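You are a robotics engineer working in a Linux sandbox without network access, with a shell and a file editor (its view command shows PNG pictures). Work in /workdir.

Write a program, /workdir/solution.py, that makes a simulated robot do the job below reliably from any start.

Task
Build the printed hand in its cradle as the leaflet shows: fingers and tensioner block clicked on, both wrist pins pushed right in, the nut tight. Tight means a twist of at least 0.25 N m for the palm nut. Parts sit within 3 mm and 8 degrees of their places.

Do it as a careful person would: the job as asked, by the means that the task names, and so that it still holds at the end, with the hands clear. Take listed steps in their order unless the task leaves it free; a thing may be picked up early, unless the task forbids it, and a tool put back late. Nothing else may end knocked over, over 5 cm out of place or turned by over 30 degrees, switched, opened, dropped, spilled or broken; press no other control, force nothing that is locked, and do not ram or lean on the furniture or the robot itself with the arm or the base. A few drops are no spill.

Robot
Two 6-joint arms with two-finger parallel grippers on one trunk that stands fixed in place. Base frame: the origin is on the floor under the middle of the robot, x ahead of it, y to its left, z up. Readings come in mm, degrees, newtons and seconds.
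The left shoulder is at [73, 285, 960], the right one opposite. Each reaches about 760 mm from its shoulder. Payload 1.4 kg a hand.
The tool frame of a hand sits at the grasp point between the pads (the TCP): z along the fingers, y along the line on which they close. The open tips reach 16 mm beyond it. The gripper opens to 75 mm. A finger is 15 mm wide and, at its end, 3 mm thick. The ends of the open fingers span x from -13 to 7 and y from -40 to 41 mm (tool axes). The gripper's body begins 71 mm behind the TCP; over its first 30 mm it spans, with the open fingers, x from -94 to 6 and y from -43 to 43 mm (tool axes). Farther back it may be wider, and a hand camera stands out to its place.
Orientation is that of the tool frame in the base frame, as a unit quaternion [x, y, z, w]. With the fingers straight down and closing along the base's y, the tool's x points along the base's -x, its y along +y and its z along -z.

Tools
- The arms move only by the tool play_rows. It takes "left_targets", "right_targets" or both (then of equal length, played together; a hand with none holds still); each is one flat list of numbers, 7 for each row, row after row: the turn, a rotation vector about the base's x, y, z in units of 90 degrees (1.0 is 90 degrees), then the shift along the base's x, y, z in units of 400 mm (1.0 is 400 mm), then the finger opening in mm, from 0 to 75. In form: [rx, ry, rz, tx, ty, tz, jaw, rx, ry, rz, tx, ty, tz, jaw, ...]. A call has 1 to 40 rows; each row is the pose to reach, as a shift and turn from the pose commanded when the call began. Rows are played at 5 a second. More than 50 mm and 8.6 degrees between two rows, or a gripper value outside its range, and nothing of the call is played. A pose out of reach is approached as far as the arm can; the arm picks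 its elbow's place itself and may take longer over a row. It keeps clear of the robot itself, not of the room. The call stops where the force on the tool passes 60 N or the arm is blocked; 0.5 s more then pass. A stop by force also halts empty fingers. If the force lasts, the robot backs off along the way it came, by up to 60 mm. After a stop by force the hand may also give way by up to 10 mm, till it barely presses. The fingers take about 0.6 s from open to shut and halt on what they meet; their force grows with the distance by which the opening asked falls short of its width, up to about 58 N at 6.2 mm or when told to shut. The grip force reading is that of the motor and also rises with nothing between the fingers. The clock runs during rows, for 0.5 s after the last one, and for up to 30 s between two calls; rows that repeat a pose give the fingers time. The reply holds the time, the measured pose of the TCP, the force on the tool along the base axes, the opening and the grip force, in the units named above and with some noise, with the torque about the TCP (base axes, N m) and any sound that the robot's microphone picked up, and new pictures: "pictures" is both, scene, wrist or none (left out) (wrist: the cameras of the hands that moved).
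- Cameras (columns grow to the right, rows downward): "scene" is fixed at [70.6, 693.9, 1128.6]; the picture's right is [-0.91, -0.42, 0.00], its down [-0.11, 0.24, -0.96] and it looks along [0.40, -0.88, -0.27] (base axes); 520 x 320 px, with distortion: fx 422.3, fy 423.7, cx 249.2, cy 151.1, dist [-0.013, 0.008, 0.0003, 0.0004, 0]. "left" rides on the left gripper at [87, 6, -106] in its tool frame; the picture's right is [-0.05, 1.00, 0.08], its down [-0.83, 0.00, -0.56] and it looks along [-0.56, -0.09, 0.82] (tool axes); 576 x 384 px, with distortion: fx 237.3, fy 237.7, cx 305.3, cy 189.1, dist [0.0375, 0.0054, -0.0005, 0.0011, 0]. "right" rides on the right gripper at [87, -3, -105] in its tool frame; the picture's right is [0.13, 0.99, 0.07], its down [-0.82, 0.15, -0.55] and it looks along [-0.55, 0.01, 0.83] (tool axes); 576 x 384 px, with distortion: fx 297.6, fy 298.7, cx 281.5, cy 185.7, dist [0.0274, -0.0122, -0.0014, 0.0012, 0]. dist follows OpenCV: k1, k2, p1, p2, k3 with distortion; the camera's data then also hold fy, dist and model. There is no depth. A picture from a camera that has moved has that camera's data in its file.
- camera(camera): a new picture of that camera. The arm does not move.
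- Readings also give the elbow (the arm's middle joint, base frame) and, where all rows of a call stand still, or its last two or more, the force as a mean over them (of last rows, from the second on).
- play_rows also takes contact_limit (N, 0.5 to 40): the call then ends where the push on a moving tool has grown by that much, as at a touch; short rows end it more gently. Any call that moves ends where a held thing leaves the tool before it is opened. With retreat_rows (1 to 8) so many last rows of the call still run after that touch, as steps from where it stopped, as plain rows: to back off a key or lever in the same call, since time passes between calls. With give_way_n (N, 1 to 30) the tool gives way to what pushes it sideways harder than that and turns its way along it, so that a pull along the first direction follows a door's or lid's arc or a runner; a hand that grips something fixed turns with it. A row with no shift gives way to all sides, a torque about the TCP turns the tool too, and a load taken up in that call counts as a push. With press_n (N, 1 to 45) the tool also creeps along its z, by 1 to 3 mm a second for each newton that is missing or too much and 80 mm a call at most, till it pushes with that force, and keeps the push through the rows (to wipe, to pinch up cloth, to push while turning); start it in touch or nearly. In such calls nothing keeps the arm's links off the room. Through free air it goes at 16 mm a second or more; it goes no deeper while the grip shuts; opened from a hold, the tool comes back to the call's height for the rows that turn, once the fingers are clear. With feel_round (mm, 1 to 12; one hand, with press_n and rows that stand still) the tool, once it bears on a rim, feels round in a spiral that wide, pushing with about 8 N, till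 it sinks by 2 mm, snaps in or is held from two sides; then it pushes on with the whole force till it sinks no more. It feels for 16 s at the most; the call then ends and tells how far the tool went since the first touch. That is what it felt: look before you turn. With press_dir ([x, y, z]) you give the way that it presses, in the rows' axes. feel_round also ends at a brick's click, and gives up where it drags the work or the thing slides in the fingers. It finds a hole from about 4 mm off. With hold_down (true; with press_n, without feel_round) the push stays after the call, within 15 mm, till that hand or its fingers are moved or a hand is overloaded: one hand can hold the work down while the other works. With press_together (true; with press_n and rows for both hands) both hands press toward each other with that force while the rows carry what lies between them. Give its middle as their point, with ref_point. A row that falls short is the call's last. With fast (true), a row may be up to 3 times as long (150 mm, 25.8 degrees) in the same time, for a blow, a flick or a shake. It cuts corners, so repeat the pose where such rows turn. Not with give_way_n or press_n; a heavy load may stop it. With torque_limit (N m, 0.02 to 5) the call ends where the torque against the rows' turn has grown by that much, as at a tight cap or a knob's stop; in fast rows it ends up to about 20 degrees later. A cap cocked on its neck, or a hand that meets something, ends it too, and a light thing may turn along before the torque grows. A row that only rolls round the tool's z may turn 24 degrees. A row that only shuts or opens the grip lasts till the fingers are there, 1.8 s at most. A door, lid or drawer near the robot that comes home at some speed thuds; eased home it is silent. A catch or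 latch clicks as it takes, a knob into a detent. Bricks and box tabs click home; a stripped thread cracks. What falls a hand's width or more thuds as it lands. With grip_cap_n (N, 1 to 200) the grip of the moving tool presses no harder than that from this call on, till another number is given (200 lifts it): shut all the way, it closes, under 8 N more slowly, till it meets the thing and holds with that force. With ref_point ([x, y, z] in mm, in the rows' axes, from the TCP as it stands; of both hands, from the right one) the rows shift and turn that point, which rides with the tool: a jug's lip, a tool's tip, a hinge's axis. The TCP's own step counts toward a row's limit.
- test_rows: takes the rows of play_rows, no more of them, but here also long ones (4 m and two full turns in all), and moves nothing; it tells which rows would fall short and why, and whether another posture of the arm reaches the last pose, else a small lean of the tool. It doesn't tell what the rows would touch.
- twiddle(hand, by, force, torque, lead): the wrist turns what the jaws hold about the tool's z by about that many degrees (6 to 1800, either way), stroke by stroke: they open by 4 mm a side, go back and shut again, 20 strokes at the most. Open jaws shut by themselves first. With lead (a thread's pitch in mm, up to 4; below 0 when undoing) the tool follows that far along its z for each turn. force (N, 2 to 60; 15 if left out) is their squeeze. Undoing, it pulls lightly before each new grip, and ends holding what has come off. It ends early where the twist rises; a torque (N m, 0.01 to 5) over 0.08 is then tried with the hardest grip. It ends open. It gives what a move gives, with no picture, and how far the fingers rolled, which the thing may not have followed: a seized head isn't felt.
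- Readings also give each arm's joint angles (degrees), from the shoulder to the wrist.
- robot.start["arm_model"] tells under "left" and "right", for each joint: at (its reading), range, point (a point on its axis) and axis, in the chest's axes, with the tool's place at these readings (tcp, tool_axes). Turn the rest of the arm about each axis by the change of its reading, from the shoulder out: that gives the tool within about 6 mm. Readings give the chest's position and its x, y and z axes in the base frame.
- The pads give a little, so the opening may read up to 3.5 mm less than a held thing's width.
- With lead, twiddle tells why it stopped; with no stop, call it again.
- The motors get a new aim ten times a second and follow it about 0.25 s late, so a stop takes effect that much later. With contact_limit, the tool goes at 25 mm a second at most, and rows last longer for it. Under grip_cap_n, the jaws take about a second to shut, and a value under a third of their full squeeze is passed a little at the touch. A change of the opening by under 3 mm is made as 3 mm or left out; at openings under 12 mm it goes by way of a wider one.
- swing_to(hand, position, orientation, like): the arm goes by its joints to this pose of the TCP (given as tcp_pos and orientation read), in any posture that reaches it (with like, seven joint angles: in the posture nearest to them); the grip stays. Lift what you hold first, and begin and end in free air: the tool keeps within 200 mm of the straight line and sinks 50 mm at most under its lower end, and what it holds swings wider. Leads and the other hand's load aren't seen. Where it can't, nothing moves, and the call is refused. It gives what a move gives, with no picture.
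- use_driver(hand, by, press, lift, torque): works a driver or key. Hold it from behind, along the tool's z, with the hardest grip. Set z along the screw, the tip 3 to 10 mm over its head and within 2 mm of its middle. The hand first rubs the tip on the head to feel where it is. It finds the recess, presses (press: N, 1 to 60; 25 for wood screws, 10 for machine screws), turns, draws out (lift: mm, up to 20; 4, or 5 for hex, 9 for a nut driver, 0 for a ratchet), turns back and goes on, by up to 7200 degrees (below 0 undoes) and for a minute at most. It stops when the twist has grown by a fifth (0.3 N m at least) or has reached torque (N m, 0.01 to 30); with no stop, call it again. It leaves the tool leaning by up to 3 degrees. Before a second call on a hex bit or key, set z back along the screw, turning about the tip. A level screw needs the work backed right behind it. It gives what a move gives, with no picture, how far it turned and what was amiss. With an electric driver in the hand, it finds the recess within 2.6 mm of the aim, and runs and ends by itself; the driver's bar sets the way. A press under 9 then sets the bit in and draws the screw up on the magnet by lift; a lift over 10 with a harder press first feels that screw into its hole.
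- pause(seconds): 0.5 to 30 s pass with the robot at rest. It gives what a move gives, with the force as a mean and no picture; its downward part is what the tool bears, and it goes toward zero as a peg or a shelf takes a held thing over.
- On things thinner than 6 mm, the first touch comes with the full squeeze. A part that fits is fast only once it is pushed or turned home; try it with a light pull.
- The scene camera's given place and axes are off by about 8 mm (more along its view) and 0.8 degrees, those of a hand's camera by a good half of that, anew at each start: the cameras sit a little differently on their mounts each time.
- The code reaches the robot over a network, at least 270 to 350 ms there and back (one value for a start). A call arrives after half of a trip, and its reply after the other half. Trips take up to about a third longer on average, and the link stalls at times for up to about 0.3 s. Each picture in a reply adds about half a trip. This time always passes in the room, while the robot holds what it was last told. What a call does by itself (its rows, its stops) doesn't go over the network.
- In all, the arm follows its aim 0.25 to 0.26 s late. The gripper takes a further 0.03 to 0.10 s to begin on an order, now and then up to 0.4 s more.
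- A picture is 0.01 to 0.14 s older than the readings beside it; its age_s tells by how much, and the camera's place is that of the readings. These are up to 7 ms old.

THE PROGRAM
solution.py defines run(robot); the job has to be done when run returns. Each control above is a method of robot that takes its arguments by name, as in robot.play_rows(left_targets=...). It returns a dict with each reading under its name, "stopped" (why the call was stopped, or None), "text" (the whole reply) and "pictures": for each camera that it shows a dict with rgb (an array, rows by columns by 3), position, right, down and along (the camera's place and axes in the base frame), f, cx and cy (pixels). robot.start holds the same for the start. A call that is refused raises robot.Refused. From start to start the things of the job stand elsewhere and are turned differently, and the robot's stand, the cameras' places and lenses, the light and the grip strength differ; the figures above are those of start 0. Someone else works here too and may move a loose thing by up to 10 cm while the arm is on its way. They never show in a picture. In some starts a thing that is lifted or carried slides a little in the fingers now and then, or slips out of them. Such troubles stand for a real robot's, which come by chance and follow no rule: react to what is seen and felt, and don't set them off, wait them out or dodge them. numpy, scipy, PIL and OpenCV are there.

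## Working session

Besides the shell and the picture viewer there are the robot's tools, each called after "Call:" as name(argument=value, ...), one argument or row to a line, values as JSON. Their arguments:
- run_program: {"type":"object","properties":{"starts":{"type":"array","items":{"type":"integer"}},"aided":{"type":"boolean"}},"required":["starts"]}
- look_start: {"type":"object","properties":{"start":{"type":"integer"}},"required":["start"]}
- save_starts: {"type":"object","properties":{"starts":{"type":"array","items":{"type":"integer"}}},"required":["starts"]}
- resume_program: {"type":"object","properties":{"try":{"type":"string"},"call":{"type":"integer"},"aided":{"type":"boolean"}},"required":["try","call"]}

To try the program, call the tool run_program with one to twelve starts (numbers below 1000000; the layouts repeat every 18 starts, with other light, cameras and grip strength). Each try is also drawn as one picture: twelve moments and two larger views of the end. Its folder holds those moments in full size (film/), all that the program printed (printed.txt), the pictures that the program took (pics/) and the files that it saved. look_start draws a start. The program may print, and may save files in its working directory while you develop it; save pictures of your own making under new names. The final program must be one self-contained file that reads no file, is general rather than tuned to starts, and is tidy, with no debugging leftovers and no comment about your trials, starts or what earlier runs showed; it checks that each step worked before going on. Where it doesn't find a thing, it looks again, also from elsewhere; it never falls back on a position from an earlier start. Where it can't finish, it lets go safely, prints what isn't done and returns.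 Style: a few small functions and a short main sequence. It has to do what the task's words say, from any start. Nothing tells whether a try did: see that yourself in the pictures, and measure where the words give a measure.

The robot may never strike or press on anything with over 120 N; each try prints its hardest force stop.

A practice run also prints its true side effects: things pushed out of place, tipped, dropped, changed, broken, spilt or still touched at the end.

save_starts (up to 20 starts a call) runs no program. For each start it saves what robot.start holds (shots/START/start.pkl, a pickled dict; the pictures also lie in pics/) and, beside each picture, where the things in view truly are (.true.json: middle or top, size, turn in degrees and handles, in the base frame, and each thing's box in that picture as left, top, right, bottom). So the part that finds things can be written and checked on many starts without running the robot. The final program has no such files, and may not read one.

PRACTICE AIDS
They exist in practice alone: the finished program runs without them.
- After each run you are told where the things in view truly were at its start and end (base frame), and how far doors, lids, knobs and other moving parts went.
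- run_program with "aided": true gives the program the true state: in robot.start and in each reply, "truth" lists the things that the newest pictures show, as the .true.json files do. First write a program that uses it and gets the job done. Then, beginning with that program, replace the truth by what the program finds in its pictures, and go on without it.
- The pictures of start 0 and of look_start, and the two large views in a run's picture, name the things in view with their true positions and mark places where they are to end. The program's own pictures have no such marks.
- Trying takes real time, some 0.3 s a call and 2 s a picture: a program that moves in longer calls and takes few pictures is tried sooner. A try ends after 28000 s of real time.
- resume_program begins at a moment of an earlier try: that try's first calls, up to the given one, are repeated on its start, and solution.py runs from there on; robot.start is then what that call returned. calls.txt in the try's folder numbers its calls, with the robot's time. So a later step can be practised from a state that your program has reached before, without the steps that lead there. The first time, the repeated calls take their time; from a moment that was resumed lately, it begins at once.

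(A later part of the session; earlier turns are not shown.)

```bash
cd /workdir && cat src/40_arm.py src/60_plan.py
```

```text
# ---------------------------------------------------------------- arms

SET_OFF, UPPER_ARM, FOREARM, WRIST, TOOL = 20.0, 264.0, 252.2, 74.0, np.array([44, 0, 166.3])
LIMITS = np.array([[-140, -85, 13, -86.5, -85, -116], [140, 115, 158, 86.5, 85, 116]])
STIFFNESS = np.array([80, 80, 80, 10, 10, 10]) * np.pi / 180  # N m a degree
FRICTION = np.array([0.28, 0.85, 0.45, 0.35, 0.35, 0.35])  # how far a moving joint trails its aim
TAKE_UP = np.array([0.3, 0.12, 0.15, 0.2, 0.3, 0.3])  # the turn over which its friction changes sides
PAD, FINGERTIP = np.array([[-2, 0, 8], [5.7, 0, 14.2]])
OUT_OF_REACH = 'a pose was out of reach'


def forward(q):
    """The tool's pose, seen from the arm's foot, at joint angles q."""
    lean = np.cumsum(q[1:4])
    wrist = np.array([UPPER_ARM, FOREARM, WRIST]) @ np.exp(1j * np.radians(lean))
    return (at(yaw=q[0]) @ pose((0, lean[2], 0), (SET_OFF + wrist.imag, 0, wrist.real))
            @ pose((q[4], 0, 0)) @ at(yaw=q[5]) @ at(*TOOL))


def inverse(T):
    """Joint angles for one or many tool poses. Out of reach, the elbow is past its limit."""
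    x, y, z = np.moveaxis(T[..., :3, 3] - T[..., :3, :3] @ TOOL, -1, 0)
    bearing = np.arctan2(y, x)
    axes = (T[..., 0, :3] + 1j * T[..., 1, :3]) * np.exp(-1j * bearing)[..., None]
    lean = np.arctan2(axes[..., 2].real, T[..., 2, 2])
    reach = z + 1j * (np.hypot(x, y) - SET_OFF) - WRIST * np.exp(1j * lean)
    elbow = np.arccos(np.clip((abs(reach) ** 2 - UPPER_ARM ** 2 - FOREARM ** 2) / (2 * UPPER_ARM * FOREARM), -1, 0.975))
    shoulder = np.angle(reach / (UPPER_ARM + FOREARM * np.exp(1j * elbow)))
    return np.degrees(np.stack([bearing, shoulder, elbow, (lean - shoulder - elbow + np.pi) % (2 * np.pi) - np.pi,
                                -np.arcsin(axes[..., 2].imag), np.arctan2(axes[..., 0].imag, axes[..., 1].imag)], -1))


def lead(q, force, point, torque=0):
    """How far past q the joints have to aim for a force at a point and a torque about z, all in the tool's frame."""
    steps = np.array([twist(inv(forward(q) @ at(*point)) @ forward(q + step) @ at(*point)) for step in np.degrees(np.eye(6) / 1000)])
    return (steps[:, 3:] @ force + 1000 * np.radians(steps[:, 2]) * torque) / STIFFNESS


def strain(q):
    """A cost that grows as the joints near their limits, and is endless beyond them."""
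    room = np.minimum(q - LIMITS[0], LIMITS[1] - q) / (1, 1, 2.5, 1, 1, 1)
    return np.where(room.min(-1) < 2, np.inf, 12 * (ramp(room, 14, 2) ** 2).sum(-1))


def sag(q):
    """How far the joints give under the arm's own weight."""
    upper, fore, hand = np.moveaxis(np.sin(np.radians(np.cumsum(q[..., 1:4], axis=-1))), -1, 0)
    return np.multiply.outer(0.3 * upper + 0.17 * fore, np.eye(6)[1]) + np.multiply.outer(0.45 * hand, np.eye(6)[3])


def camera_pose(data):
    T = at(*data['position'])
    T[:3, :3] = Rotation.from_matrix(np.transpose([data['right'], data['down'], data['along']])).as_matrix()
    return T


class Trouble(Exception):
    """A step did not work."""


class Arm:
    """One arm. Its poses are true ones: the readings, corrected by what the camera has seen."""

    def __init__(self, robot, side, estimate, sounds):
        self.robot, self.side, self.estimate, self.sounds = robot, side, estimate, sounds
        self.foot = Frame(estimate, None, at(60, 300 if side == 'left' else -300, 960), (0.3, 0.5, 0.1, 12, 12, 4))
        self.offsets = estimate.unknowns(0.8, 0.8, 0.8, 3, 3, 3)
        self.q, self.drag, self.bias = np.zeros((3, 6))
        self.note(robot.start)
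        self.aim, self.jaw, self.view, self.astray = self.q, 75, None, False
        bracket = inv(self.foot.base @ forward(self.q)) @ camera_pose(robot.start['pictures'][side])
        self.bracket = Frame(estimate, None, bracket, (0.4, 0.4, 0.4, 8, 8, 15))
        home = np.array([0, 20, 75, 85, 0, 0])
        estimate.learn(self.unknowns(), lambda: np.r_[(self.real(home) - self.foot.base @ forward(home))[:3, 3] / 3, 0, 0, 0])

    def note(self, reply):
        T = at(*reply[self.side + '_tcp_pos'])
        T[:3, :3] = Rotation.from_quat(reply[self.side + '_orientation']).as_matrix()
        q = inverse(inv(self.foot.base) @ T)
        self.q, self.drag, self.opening = q, self.drags([q])[0], reply[self.side + '_opening']
        self.force, self.torque = np.array([reply[self.side + '_ft_force'], reply[self.side + '_wrist_torque']])
        self.posture = list(map(float, reply[self.side + '_joint angles']))
        self.sounds.update(sound for sound in ('snap', 'pop') if sound in reply.get('heard', ''))
        return reply

    def drags(self, path):
        """How far friction holds each joint back along a path from here."""
        drags = [self.drag]
        for turn in np.diff([self.q, *path], axis=0):
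            drags.append(drags[-1] + (np.sign(turn) * FRICTION - drags[-1]) * (1 - np.exp(-abs(turn) / TAKE_UP)))
        return np.array(drags[1:])

    def unknowns(self):
        return np.r_[self.foot.own, self.offsets]

    def real(self, q):
        return self.foot.pose() @ forward(q + self.estimate.x[self.offsets] + sag(q))

    def find_camera(self, data):
        """Learns from the fingers in a picture how the camera sits on its bracket."""
        picture, jaws = Picture(data), Shape(jaw_solids(self.side, self.opening))
        seen = inv(self.bracket.base)
        poses = shifted(seen, around(12, 1), around(12, 1), around(26, 2))
        index = jaws.edges(self.bracket.base[:3, 3], 400)
        seen = poses[picture.agreement(jaws, poses, index, 2).argmax()]
        for _ in range(2):
            seen, _ = picture.fit(jaws, seen, jaws.edges(inv(seen)[:3, 3]), (0.4, 0.4, 0.4, 5, 5, 5))
        self.estimate.learn(self.bracket.own, lambda: twist(self.bracket.pose() @ seen) / 0.2)
        self.estimate.solve()

    def photograph(self):
        self.view = View(self, self.robot.camera(camera=self.side)['pictures'][self.side], self.opening)
        return self.view

    def correction(self):
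        return self.view.tool.local() if self.view else np.eye(4)

    def tool(self):
        return self.real(self.q) @ self.correction()

    def joints(self, T):
        q = inverse(inv(self.foot.pose()) @ T @ inv(self.correction()))
        return q - sag(q) - self.estimate.x[self.offsets]

    def strain(self, T):
        """The cost of a pose, which has to be within reach both as it is read and as it truly is."""
        q = self.joints(T)
        q[..., 2] = np.minimum(q[..., 2], inverse(inv(self.foot.base) @ T)[..., 2])
        return strain(q)

    def play(self, aims, **options):
        """Sends the arm through the given joint angles. Returns why it did not get to the last, if so."""
        start, poses = forward(self.aim), []
        for a, b in itertools.pairwise([self.aim, *aims]):
            step = twist(inv(forward(a)) @ forward(b))
            poses += map(forward, np.linspace(a, b, int(max(norm(step[:3]) / 8.3, norm(step[3:]) / 45)) + 2)[1:])
        rows = [[*twist(T @ inv(start))[:3] / 90, *(T - start)[:3, 3] / 400, self.jaw] for T in poses]
        reply = self.note(self.robot.play_rows(**{self.side + '_targets': np.ravel(rows).tolist()}, **options))
        mishap = reply['stopped'] or any(key.startswith(self.side + ' hand') for key in reply) and OUT_OF_REACH
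        self.aim = aims[-1]
        if mishap:
            self.steady()
        return mishap

    def steady(self):
        """Makes the pose that the arm has got to the commanded one, which a call that ends early leaves open."""
        T, self.aim, self.astray = self.foot.base @ forward(self.q), self.q, True
        with contextlib.suppress(self.robot.Refused):
            self.note(self.robot.swing_to(hand=self.side, position=T[:3, 3].tolist(), like=self.posture,
                                          orientation=Rotation.from_matrix(T[:3, :3]).as_quat().tolist()))
            self.astray = False

    def follow(self, waypoints, pace=32):
        """Moves through free air by way of the given joint angles. Tells whether all were within reach."""
        path = []
        for a, b in itertools.pairwise([self.q, *np.clip(waypoints, *LIMITS)]):
            steps = [twist(inv(A) @ B) for A, B in itertools.pairwise(map(forward, np.linspace(a, b, 6)))]
            count = 5 * max(max(norm(step[:3]) / 7, norm(step[3:]) / pace) for step in steps)
            path += list(np.linspace(a, b, int(count) + 2)[1:])
        for batch in np.array_split(path + self.drags(path) + self.bias, len(path) // 20 + 1):
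            mishap = self.play(batch)
            if mishap is OUT_OF_REACH:
                return False
            if mishap:
                raise Trouble(mishap)
        surprise = self.aim - self.q - self.drag - self.bias
        self.bias = np.clip(self.bias + np.where(abs(surprise) > 1, 1, 0.6) * surprise, -2, 2)
        return True

    def glide(self, T):
        start = self.tool()
        step = twist(inv(start) @ T)
        shares = np.linspace(0, 1, int(norm(step[3:]) / 12) + 2)[1:]
        return self.follow([self.joints(start @ untwist(step * share)) for share in shares])

    def rise(self, height):
        self.glide(at(z=height) @ self.tool())
        if self.astray:
            self.steady()

    def settle(self, T, within):
        """Moves to a pose till the tool is within the given distance, or distances along x, y and z."""
        for leeway in (1, 1, 1, 1, 1, 1, 1.3, 1.6, 2, 3):
            if norm((self.tool() - T)[:3, 3] / within) < leeway and near(self.tool(), T, 7, leeway) or not self.glide(T):
                break
        if not near(self.tool(), T, 7, 3):
            raise Trouble('the hand was held up')

    def pushing(self, q, force, point):
        """The lead for a force, which is made to lean outwards where the aim would otherwise turn too far from the hand."""
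        q, outward = q + self.estimate.x[self.offsets], at(yaw=q[0])[:3, 0] * norm(force)
        for slant in np.linspace(0, 0.36, 13):
            ahead = lead(q, (force + slant * outward) @ forward(q)[:3, :3], point)
            turn = norm(twist(inv(forward(q)) @ forward(q + ahead))[:3])
            if turn < 26:
                return ahead
        return ahead * min(1, 29 / turn)

    def press(self, T, force=0, points=(PAD,), rows=4, way=Z):
        """Moves to a pose where the tool may touch something, and pushes against a way at points of the tool in turn."""
        q = self.joints(T)
        first, *others = q + self.drags([q])[0] + self.bias + [self.pushing(q, -force * way, point) for point in points]
        rows = max(rows, min(int(abs(first - self.aim).max() / 1.5), 16))
        return self.play([*np.linspace(self.aim, first, rows + 1)[1:], *others])

    def creep(self, T, offset):
        """Moves in a straight line from an offset towards a pose, till it is there or bears lightly on something."""
        way = unit(offset)
        for share in np.linspace(1, 0, int(norm(offset) / 4) + 2)[1:]:
            goal = at(*share * offset) @ T
            self.press(goal, rows=1)
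            error = (self.tool() - goal)[:3, 3]
            if error @ way > 4:
                break
            self.bias -= 0.6 * (self.joints(at(*error * (1 - way * Z)) @ goal) - self.joints(goal))
        self.press(goal, 4 if error @ way > 4 else 4 * way[2], way=way)

    def snap_in(self, forces, points):
        """Presses down harder and harder, with the load wandering along the given points, till something snaps."""
        T = self.tool()
        for force in forces:
            if 'snap' in self.sounds or self.press(T, force, moved(inv(T), points)) or norm(self.force) > 55:
                break
        self.press(T)

    def turn(self, poses, torque):
        """Moves through the given poses with a light push along the fingers and a torque about them."""
        path = self.joints(poses)
        return self.play(path + self.drags(path) + self.bias + [lead(q, 5 * Z, (0, 0, 0), torque) for q in path])

    def aloft(self, T):
        """A pose over T from which the arm can swing round, clear of the table's things and of the trunk."""
        spot = (T - self.foot.base)[:2, 3]
        spot = self.foot.base[:2, 3] + unit(spot) * np.clip(norm(spot), 280, 430)
        return at(*spot - T[:2, 3], max(0, 900 - T[2, 3])) @ T

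    def travel(self, T):
        start = self.tool()
        waypoints = [T] if near(start, T, 70, 25) else [self.aloft(start), self.aloft(T), T]
        self.follow(self.joints(np.array(waypoints)))

    def park(self):
        rest = self.real(np.array([70 if self.side == 'left' else -70, 16, 80, 82, 0, 0]))
        if not near(self.tool(), rest, 30, 10):
            self.travel(rest)

    def grip(self, jaw, force=200):
        self.jaw = min(jaw, 75)
        self.play([self.aim] * 3, grip_cap_n=force)


# ---------------------------------------------------------------- the parts, in the leaflet's order

HEAD_RIM = np.array([-11.9, 0, 8.3])  # where a finger meets a wrist pin from behind
SIDES_AND_BACK = 90 * X, -90 * X, 180 * X
ON_PALM = [(46, y, 20.7) for y in range(-40, 41, 10)]  # where a fingertip can hold the hand down
ON_LINKS = [moved(knuckle, (x, 0, 18.1)) for knuckle, *_ in FINGERS.values() for x in (-16, 13, 24)]


class Part(Thing):
    """A loose part. It goes to its place on a base from an offset, the entry, where it may first touch.

    Each grip is a point, a closing direction and a width; those as wide as the first serve to mount the part.
    For a part that clicks on, clicks is the force with which it may be pressed down while it is held.
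    """

    def __init__(self, name, colour, solids, base, place, entry, grips, falls=(), turns=(0,), lean=12, clicks=0):
        super().__init__(name, colour, solids)
        self.base, self.places, self.entry = base, [place @ at(yaw=turn) for turn in turns], entry
        self.grips, self.lean, self.clicks = grips, lean, clicks
        self.touched, self.mounted, self.mishaps = False, False, []
        self.rests += [self.touching(pose(fall)) for fall in falls]


def finger_part(name, colour, solids, base, place, end):
    grips = [((20, 0, 9.5), Y, 16.4), ((17, 0, 9), Z, 18), ((end / 2 - 3.6, 0, 9), X, end + 7.3)]  # the first clears the fork
    return Part(f'{colour} {name}', colour, solids, base, place, 13 * Z, grips, SIDES_AND_BACK, clicks=52)


def wrist_pin(name, cuff, side):
    solids = [(prism(circle(0, 0, 9.6, 6), -11.1, 0, 0), 'own'), (prism(circle(0, 0, 2.9), 0, 16.2, 0), 'steel')]
    return Part(name, 'black', solids, cuff, at(54.4, 41.5 * side, 14.4, -90 * side), 16 * side * Y,
                [((-12.5, 0, 0), Y, 19.2), ((3, 0, 0), X, 28.2), ((-2, 0, 0), Y, 18)], [-90 * Y], lean=-24)


def kit(cradle):
    palm = Part('palm', 'blue', palm_solids(), cradle, at(), 8.5 * Z,
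                [((3.5, 0, 14), unit(Y + skew * X), 14.8) for skew in (0, 0.5, -0.5)] + [((-22, 0, 12), Y, 64.6)])
    links = [finger_part('link', colour, link_solids(length), palm, knuckle, length + 7.3)
             for colour, (knuckle, length, _, _) in FINGERS.items()]
    links[0].clicks = links[1].clicks = 12  # more would tip the palm, or pry the first link off
    tips = [finger_part('tip', link.colour, tip_solids(length), link, at(joint), length)
            for link, (_, joint, length, _) in zip(links, FINGERS.values())]
    bar = Part('tendon bar', 'pink', [slab(6.9, 24.4, 14.2), dot(0, 0, 3.6, 14.2)], palm, at(27.7, 0, 4.1), 23 * Z,
               [((0, 0, 10), Y, 48.8), ((0, 0, 8), X, 13.8), ((0, 0, 7), Z, 14.6)], (90 * Y, -90 * Y), (0, 180))
    cover = Part('cover', 'white', cover_solids(), palm, at(0, 0, 20.7), 16.6 * Z, [((14.9, 0, 7.5), X, 53), ((-6, 0, 7.5), Y, 69)])
    nut = Part('nut', 'brass', [(prism(circle(0, 0, 12.4, 24), 0, 11.4), 'own'), dot(0, 0, 3.2, 11.4)], palm,
               at(2.2, 0, 37.3), 1 * Z, [((0, 0, 8.5), Y, 24.8)], turns=range(0, 360, 20), lean=0)
    cuff = Part('cuff', 'blue', cuff_solids(), palm, at(-78.8), 24 * Z,
                [((0, 0, 51), Y, 14.6), ((0, 0, 51), X, 25.4), ((54, 37, 15), Y, 6), ((54, -37, 15), Y, 6)])
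    pins = [wrist_pin('first wrist pin', cuff, -1), wrist_pin('second wrist pin', cuff, 1)]
    block = Part('tensioner block', 'white', block_solids(), cuff, at(z=43.1), 9.7 * Z,
                 [((0, 0, 10), Y, 27.6), ((0, 0, 9), X, 39.6), ((0, 0, 8.5), Z, 17.4)], SIDES_AND_BACK, (0, 180), clicks=4)
    return [palm, *links, *tips, bar, cover, nut, cuff, *pins, block]


# ---------------------------------------------------------------- planning

TRUNK = Shape([(box(-100, 166, -440, 440, 789, 864), 'own')]
              + [(prism(circle(60, y, 70), 864, 1040), 'own') for y in (300, -300)], 100)
Grasp = collections.namedtuple('Grasp', 'cost arm hold width opening slack mounts')


@functools.cache
def gripper_points(side, opening):
    bulk = [box(-94, 0, -45, 45, -90, -69), prism(circle(-44, 0, 36, 8), -200, -90), box(0, 99, -20, 20, -131, -112)]
    shape = Shape(jaw_solids(side, opening) + [(corners, 'bulk') for corners in bulk], 4)
    return np.vstack([shape.points, shape.corners])


def clearance(world, arm, T, opening, part, part_pose):
    """The room that the open gripper has at pose T, with the part lying at part_pose."""
    points = gripper_points(arm.side, round(min(opening, 75)))
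    as_read = moved(arm.foot.base @ forward(arm.joints(T)), points)
    allowance, points = 0.05 * norm((points - PAD) * (1, 0.3, 1), axis=1), moved(T, points)
    room = np.minimum(points[:, 2] - world.level + 6 - allowance, world.distances(points, part, part_pose))
    return min((room - allowance).min(), TRUNK.depths(np.vstack([points, as_read])).min() / 3)


def grasps(world, arms, part, T, slacks=((0, 0, 0),)):
    """All ways to hold a part that lies at pose T. With slack, the closing jaws turn the part into line."""
    down = -T[2, :3]
    for (number, (point, axis, width)), sign in itertools.product(enumerate(part.grips), (1, -1)):
        if abs(axis @ down) > 0.5:
            continue
        allowed = [slack for slack in slacks if np.radians(abs(slack[0])) * width < np.ptp(part.shape.corners @ down) / 2]
        square = at(*np.multiply(point, world.scale))
        square[:3, 0], square[:3, 1] = unit(np.cross(sign * axis, down)), sign * axis
        square[:3, 2] = np.cross(square[:3, 0], square[:3, 1])
        for lean in range(-54, 61, 6):
            hold = square @ pose((0, -lean, 0)) @ at(*-PAD * (part.lean != 0, 1, 1))
            deepest = ((moved(hold, [(5.7, 0, 14.2), (-6.4, 0, 14.2)]) - square[:3, 3]) @ down).max()
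            hold = at(*(6 * world.scale - deepest) * down) @ hold
            mounts = width == part.grips[0][2] and down[2] < -0.9 and abs(lean - part.lean) <= (18 if part.lean else 0)
            for arm, slack, place in itertools.product(arms, allowed, part.places[:len(part.places) // 2 or 1]):
                cost = 4 * (number > 0) + ((lean - part.lean) / 10) ** 2 + norm(slack)
                across = (width * world.scale + 14 * abs(np.sin(np.radians(slack[2])))) / np.cos(np.radians(slack[2]))
                yield Grasp(cost, arm, inv(part.places[0]) @ place @ hold, width * world.scale, across, slack,
                            mounts and not any(slack))


def tool_pose(grasp, T):
    rise = np.sin(np.radians(abs(grasp.slack[0]))) * grasp.opening / 2
    return at(z=rise) @ T @ grasp.hold @ pose(grasp.slack, PAD) @ at(*-PAD)


def feasible(world, part, T, options, gap, most=10, least_room=0):
    """The cheapest grasps that reach the part at pose T and have room with the jaws a gap wider than the part."""
    opened = [grasp._replace(opening=grasp.opening + gap) for grasp in options]
    rated = [grasp._replace(cost=grasp.cost + grasp.arm.strain(tool) + 15 * sum(near(tool, other, 60, 15) for other in part.mishaps) ** 2)
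             for grasp in opened for tool in [tool_pose(grasp, T)]]
    chosen = []
    for grasp in sorted(rated, key=cost_of):
        if grasp.cost < np.inf and sum(other.arm is grasp.arm for other in chosen) < most:
            room = clearance(world, grasp.arm, tool_pose(grasp, T), grasp.opening, part, T)
            if room > least_room:
                chosen.append(grasp._replace(cost=grasp.cost + max(3 - room, 0) ** 2))
    return sorted(chosen, key=cost_of)


def cost_of(option):
    return option[0]


def mountings(world, arms, part):
    """The grasps with which a part can be put in its place."""
    found = []
    for place in part.places[:2]:
        T = part.base.pose() @ world.rescaled(place)
        found += feasible(world, part, T, [grasp for grasp in grasps(world, arms, part, T) if grasp.mounts], 4)
    if not found:
        raise Trouble('its place cannot be reached')
    return sorted(found, key=cost_of)


def pickups(world, arms, part, most=10):
    slacks = [(0, 0, 0)] + [(roll, 0, yaw) for roll in (-24, -12, 0, 12, 24) for yaw in (-40, -20, 0, 20, 40) if roll or yaw]
    for allowed, gap, least_room in ((slacks[:1], 12, 0), (slacks, 9, 0), (slacks, 7, -2.5)):
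        found = feasible(world, part, part.pose(), grasps(world, arms, part, part.pose(), allowed), gap, most, least_room)
        if found:
            break
    return found


def straddling(a, b, lean):
    """The tool's pose with a fingertip on each of two points."""
    T = at(*(a + b) / 2)
    T[:3, 0], T[:3, 1] = unit(np.cross(Z, b - a)), unit(b - a)
    T[:3, 2] = np.cross(T[:3, 0], T[:3, 1])
    return T @ pose((0, -lean, 0)) @ at(-5.7 if lean > 0 else 6.4, 0, -14.2)


def effort(arm, T, force=0):
    """What it costs an arm to be at pose T and press down there."""
    q = arm.joints(T)
    ahead = lead(q, -force * T[2, :3], FINGERTIP) if strain(q) < np.inf else 0 * q
    return arm.strain(T) + min(strain(q + ahead), 30) + norm(ahead) / 3 + 16 * (1 + T[2, 2])


def plan_bridge(world, arms, part, seat, palm):
    """How to press a part on with the fingertips: the arm, its pose and opening, and the points that take the load in turn.

    On a finger's part, one fingertip presses while the other keeps the palm from tipping.
    """
    spot = seat @ world.rescaled(at(part.shape.middle[0], 0, 18))
    if part.colour in FINGERS:
        anchors = moved(inv(spot) @ palm.pose(), np.multiply(ON_PALM + ON_LINKS * (part.base is not palm), world.scale))
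        spans = [(abs(b[1]) / 5 - 550 / b[0], 0 * b, b) for b in anchors if b[0] < -30 and norm(b) < 77]
        shares = np.linspace(0.6, -0.5, 12)
    else:
        spans, shares = [(0, 6 * axis, -6 * axis) for axis in (X, Y)], [0.5]
    options = [(cost + effort(arm, T, 50), arm, T, norm(b - a) - 2.7, moved(spot, a + np.outer(shares, b - a)))
               for (cost, a, b), arm, way, lean in itertools.product(spans, arms, (1, -1), range(-21, 46, 6))
               for T in [straddling(*moved(spot, (a, b)[::way]), lean)]]
    return min(options, key=cost_of)[1:]


def plan_overview(arms, palm):
    """An arm and a pose with its camera over the hand's middle line, from where both wrist pins show against the plate."""
    poses = [palm.pose() @ at(-24, 0, 68, yaw) @ pose((0, 180 - lean, 0), (lean + ahead, 0, 0))
             for yaw, lean, ahead in itertools.product((0, 180), range(-12, 31, 6), (10, 30))]
    return min(itertools.product(arms, poses), key=lambda option: effort(*option))


def plan_tap(world, arms, pin, T):
    """The way to stand with both fingers behind the head of a pin at pose T."""
    options = [Grasp(((lean - 6) / 10) ** 2, arm, at(-36, 0, 8, yaw) @ pose((0, 180 - lean, 0)) @ at(3, 0, -4), 0, 0, (0, 0, 0), False)
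               for arm, yaw, lean in itertools.product(arms, (90, -90), range(-18, 37, 6))]
    return feasible(world, pin, T, options, 14, least_room=-np.inf)[0]


def plan_stroke(arm, centre):
    """The longest run of poses that turn the tool clockwise about a point, each as upright as the arm's reach allows."""
    tilts = [pose(lean * unit(np.cross((centre - arm.foot.base)[:3, 3], Z)), centre[:3, 3]) for lean in np.arange(0, 4, 0.25)]
    poses = np.array([[tilt @ at(yaw=yaw) @ pose(180 * X) @ at(2.5, 0, -10) for tilt in tilts] for yaw in range(0, 360, 7)])
    poses = poses[np.arange(len(poses)), (arm.strain(poses) < np.inf).argmax(1)]
    poses = poses[np.argsort(arm.joints(poses)[:, 5])]
    return max(np.split(poses, np.flatnonzero(arm.strain(poses) == np.inf)), key=len)[1:]


def cells(points):
    """Columns and rows in a map of the table."""
    return np.int32((points[:, :2] + (0, 1100)) / 2)


def free_poses(world, part, cradle, rest):
    """Poses on the table, lying on the given face, that leave a part room; and that room."""
    lying = world.rescaled(at(*-moved(rest, part.shape.middle)[:2]) @ rest)
    poses = np.vstack([shifted(at(450, 0, world.level, yaw) @ lying, around(260, 20), around(900, 20))
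                       for yaw in range(0, 360, 15)])
    free = np.zeros((1100, 450), np.uint8)
    cv2.fillConvexPoly(free, cells(moved(cradle.pose(), [(220, 520, 0), (-98, 520, 0), (-160, 0, 0), (-98, -520, 0), (220, -520, 0)])), 1)
    free[:, :95] = 0
    for thing in world.things:
        if thing.frame and thing is not part:
            cv2.fillConvexPoly(free, cv2.convexHull(cells(moved(thing.pose(), thing.shape.corners * world.scale))), 0)
    rim = part.shape.corners[ConvexHull(moved(rest, part.shape.corners)[:, :2]).vertices]
    probes = np.vstack([rim, part.shape.skin[:int(part.shape.radius)]])
    distances, room = 2 * cv2.distanceTransform(free, cv2.DIST_L2, 5), np.inf
    for probe in np.insert(probes * world.scale, 3, 1, axis=1):
        column, row = cells(poses @ probe).T
        room = np.minimum(room, distances[row, column])
    return poses[room > 8], room[room > 8]


def plan_rest(world, arm, part, cradle):
    """A pose on the table where an arm can lay down the part that it holds."""
    poses, room = free_poses(world, part, cradle, nearest_rest(part.rests, part.pose()))
    return poses[(arm.strain(poses @ inv(part.frame.local())) - np.minimum(room, 60) + 99 * (poses[:, 0, 3] < 300)).argmin()]


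def has_room(world, part, grasp, T):
    return clearance(world, grasp.arm, T @ grasp.hold, grasp.width + 12, part, T) > 0


def tipping(world, part, options, before, after):
    """A part that is turned from one face to another is let go a little early, and tips over by itself.

    Returns its pose at that moment, seen from where it comes to lie, and the grasps that can get it there.
    """
    early = world.rescaled(inv(after) @ part.touching(pose(twist(before @ inv(after))[:3] / 4) @ after))
    afield = at(1500, 0, world.level) @ [world.rescaled(before), world.rescaled(after) @ early]
    return early, [grasp for grasp in options for upward in [(afield[1] @ grasp.hold)[2]]
                   if upward[2] < -0.45 and abs(upward[1]) < 0.3 and all(has_room(world, part, grasp, T) for T in afield)]


def plan_relay(world, arms, part, cradle, mounting):
    """A grasp and a pose on the table that bring a part nearer to where one of the mounting grasps can take it."""
    now = nearest_rest(part.rests, part.pose())
    first = pickups(world, arms, part, 10 if now is part.rests[0] else 60)
    for rest in sorted(part.rests, key=lambda rest: (-round(rest[2, 2]), rest is not now)):
        early, usable = tipping(world, part, first, now, rest)
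        onward = [grasp for better in part.rests if round(better[2, 2] - rest[2, 2]) == 1
                  for grasp in tipping(world, part, grasps(world, arms, part, rest), rest, better)[1]] or mounting
        if not usable:
            continue
        poses, room = free_poses(world, part, cradle, rest)
        leaving = np.array([grasp.cost + 10 * (1 + (rest @ early @ grasp.hold)[2, 2]) + grasp.arm.strain(poses @ early @ grasp.hold)
                            for grasp in usable])
        taking = np.array([grasp.cost + grasp.arm.strain(poses @ grasp.hold) for grasp in onward])
        costs = (leaving.min(0) + taking.min(0) + 10 * ramp(room, 40, 8)
                 + norm(poses[:, :2, 3] - part.pose()[:2, 3], axis=1) / 200 + 4 * ramp(poses[:, 0, 3], 340, 240))
        for i in np.argsort(costs)[:min(300, np.isfinite(costs).sum())]:
            grasp, T = usable[leaving[:, i].argmin()], poses[i] @ early
            if has_room(world, part, grasp, T) and has_room(world, part, onward[taking[:, i].argmin()], poses[i]):
                return grasp, T
    return None


def plan(world, arms, part, cradle):
    """How to take a part next: a grasp, and where to set it down first if it can't go straight to its place."""
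    options = mountings(world, arms, part)
    for margin in (8, np.inf):
        onward = [grasp for grasp in options if grasp.cost < options[0].cost + margin]
        alike = [grasp._replace(hold=inv(place) @ part.places[0] @ grasp.hold) for grasp in onward for place in part.places]
        direct = feasible(world, part, part.pose(), alike, 8) if part.pose()[2, 2] > 0.9 else []
        relayed = None if direct and direct[0].cost < options[0].cost + 55 else plan_relay(world, arms, part, cradle, onward)
        if relayed or direct:
            return relayed or (direct[0], None)
    raise Trouble('it cannot be reached')
```

```bash
cd /workdir && cat src/20_shapes.py
```

```text
# ---------------------------------------------------------------- the kit
# All parts of a kit grow or shrink together; these are the measures at scale 1. The hand's frame lies between
# the cradle's pegs, with x towards the fingers and y towards the thumb.

FINGERS = {  # knuckle, length of the link, of the tip, and of the cradle's rest
    'green': (at(67.7, -39.1, 0, -12), 38.0, 35.5, 69.5),
    'yellow': (at(75.0, -13.1, 0, -4), 46.4, 42.3, 84.0),
    'orange': (at(77.1, 13.1, 0, 3), 48.7, 45.8, 89.3),
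    'red': (at(71.8, 39.1, 0, 10), 44.1, 42.3, 81.8),
    'purple': (at(22.1, 60.2, 0, 46), 35.7, 33.8, 64.3)}


def finger_section(x, width=8.2, height=18.1):
    k = width / 8.2
    return prism(mirrored([(width, 0), (width, height - 2.4 * k), (4.4 * k, height - 0.4 * k), (0, height)], 0), x, x, 0)


def finger_body(x0, x1):
    return [(np.vstack([finger_section(x0), finger_section(x1)]), 'own')]


def lobe(root, end, height, cut):
    """Outline of a lug with two cut corners."""
    neck = end - cut * np.sign(end - root)
    return [(root, 0), (neck, 0), (end, cut), (end, height - cut), (neck, height), (root, height)]


def fork(x):
    cheeks = [(prism(lobe(x - 8.8, x + 7.3, 13.7, 3.9), 4.1 * side, 8.2 * side, 1), 'own') for side in (1, -1)]
    return cheeks + [(prism(circle(x, 7.7, 1.8, 12), -4.1, 4.1, 1), 'steel')]


def hook():
    return [(prism([(-7.3, 10), (-7.3, 12.6), (-3.3, 16.6), (9, 16.6), (9, 10)], -3.7, 3.7, 1), 'own'),
            (box(-7.3, -2.7, -3.7, 3.7, 2.3, 10), 'own'), (box(2.7, 9, -3.7, 3.7, 2.3, 10), 'own')]


def dot(x, y, radius, top):
    return prism(circle(x, y, radius), top - 1, top + 0.1), 'dot'


def slab(x, y, height):
    return prism(mirrored(mirrored([(x, y - 2.2), (x - 2.2, y)], 0), 1), 0, height), 'own'


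def arch(width, shoulder, top):
    """Outline of half an ellipse on two upright walls."""
    return np.vstack([(width, 0), circle(0, 0, 1)[:9] * (width, top - shoulder) + (0, shoulder), (-width, 0)])


def link_solids(length):
    return hook() + finger_body(9, length - 8.8) + fork(length)


def tip_solids(length):
    seam = finger_section(length - 14.6, 8, 17.2)
    cap = np.vstack([seam, finger_section(length - 3.5, 6.8, 14.3), finger_section(length, 4.5, 7.9)])
    return hook() + [(np.vstack([finger_section(9), seam]), 'own'), (cap, 'black')]


def palm_solids():
    solids = [(prism(mirrored([(-12.7, 32.3), (-8.3, 33.54)], 1), 0, 20.7), 'own'),
              (box(41.4, 54.1, -47.6, 47.6, 0, 20.7), 'own'),
              (prism(mirrored([(-8.3, 28), (41.4, 41.8)], 1), 0, 4.1), 'own'),
              (prism(circle(2.2, 0, 7.4), 4.1, 20.7), 'own'),
              (prism(circle(2.2, 0, 3), 20.7, 37.3), 'steel'), (prism(circle(27.7, 0, 3.1), 4.1, 27), 'steel')]
    for side in (1, -1):
        solids += [(prism(np.array([(-8.3, 28), (-8.3, 33.54), (41.4, 47.6), (41.4, 41.8)]) * (1, side), 0, 20.7), 'own'),
                   (prism(lobe(-16.8, -32.6, 23.7, 4.1) + [(-12.7, 0), (-12.7, 20.7)], 26.3 * side, 32.3 * side, 1), 'own'),
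                   dot(0, 22.2 * side, 4.6, 4.1)]
    for colour, (knuckle, *_) in FINGERS.items():
        stub = fork(0) + finger_body(-30 if colour == 'purple' else -24, -8.8) + [dot(-12.3, 0, 3.8, 18.1)]
        solids += [(moved(knuckle, corners), paint) for corners, paint in stub]
    return solids


def cover_solids():
    return [(prism(mirrored([(-11.7, 31.9), (37.3, 45.5), (41.5, 41.3)], 1), 0, 8.4), 'own'),
            dot(2.2, 0, 3.2, 8.4), dot(27.7, 0, 3.2, 8.4)]


def cuff_solids():
    outer, inner = arch(40.2, 14.6, 42.4), arch(35.4, 14.6, 37.9)
    solids = [(prism([*outer[i:i + 2], *inner[i:i + 2]], -47.1, 42.7, 0), 'own') for i in range(len(outer) - 1)]
    for side in (1, -1):
        solids += [(prism(lobe(42.7, 62.9, 23.6, 3.9), 34 * side, 40.2 * side, 1), 'own'),
                   (prism(circle(54.4, 14.4, 4.3), 33.9 * side, 40.3 * side, 1), 'dot')]
    return solids + [(box(-19.9, 19.9, -13.6, 13.6, 40.6, 43.1), 'own'), (box(-12.7, 12.7, -7.3, 7.3, 43.1, 52.8), 'own')]


def block_solids():
    return [slab(19.7, 13.8, 17), (box(-13, 13, -7.6, 7.6, -0.1, 1), 'slot'), *(dot(x, 0, 2.8, 17.5) for x in (-11.6, 0, 11.6))]


def cradle_solids():
    return ([(box(-145.5, 135.3, -95.2, 132.5, -19.8, -13.9), 'own'), (box(-104.3, -92.3, 52.2, 124.7, -15, -13.8), 'dot'),
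             (box(-132, -1.7, -46.8, 46.8, -13.9, 0), 'rest'), (box(-132, -128, -46.8, 46.8, 0, 4.9), 'rest'),
             (prism(mirrored([(-1.7, 46.8), (66, 55.6)], 1), -13.9, 0), 'rest'),
             (prism(arch(34, 15.5, 37), -113.3, -49.8, 0), 'rest')]
            + [(moved(knuckle, box(-28, rest, -9.9, 9.9, -13.9, 0)), 'rest') for knuckle, _, _, rest in FINGERS.values()]
            + [(prism(circle(0, 22.2 * side, 2.7), 0, 8.5), 'steel') for side in (1, -1)])


def jaw_solids(side, opening):
    """The two fingers of a gripper, in its tool frame."""
    sign = 1 if side == 'left' else -1
    tip = [(14.2, -6.4, 0, 2.7), (-12.4, -30.2, 1, 7.45)]
    solids = [box(-45, 5.7, sign * (opening / 2 - 35.1), sign * (opening / 2 + 3), -69.1, -64.3)]
    for way, root in ((sign, [(-49.5, -61.9, 3, 23), (-69.1, -94, 3, 23)]),
                      (-sign, [(-54.5, -65.7, 3, 25.1), (-62.5, -80, 3, 25.1)])):
        rings = [box(back, 5.7, way * (opening / 2 + inner), way * (opening / 2 + outer), z, z)
                 for z, back, inner, outer in tip + root]
        solids += [np.vstack(pair) for pair in zip(rings, rings[1:])]
    return [(corners, 'own') for corners in solids]
```

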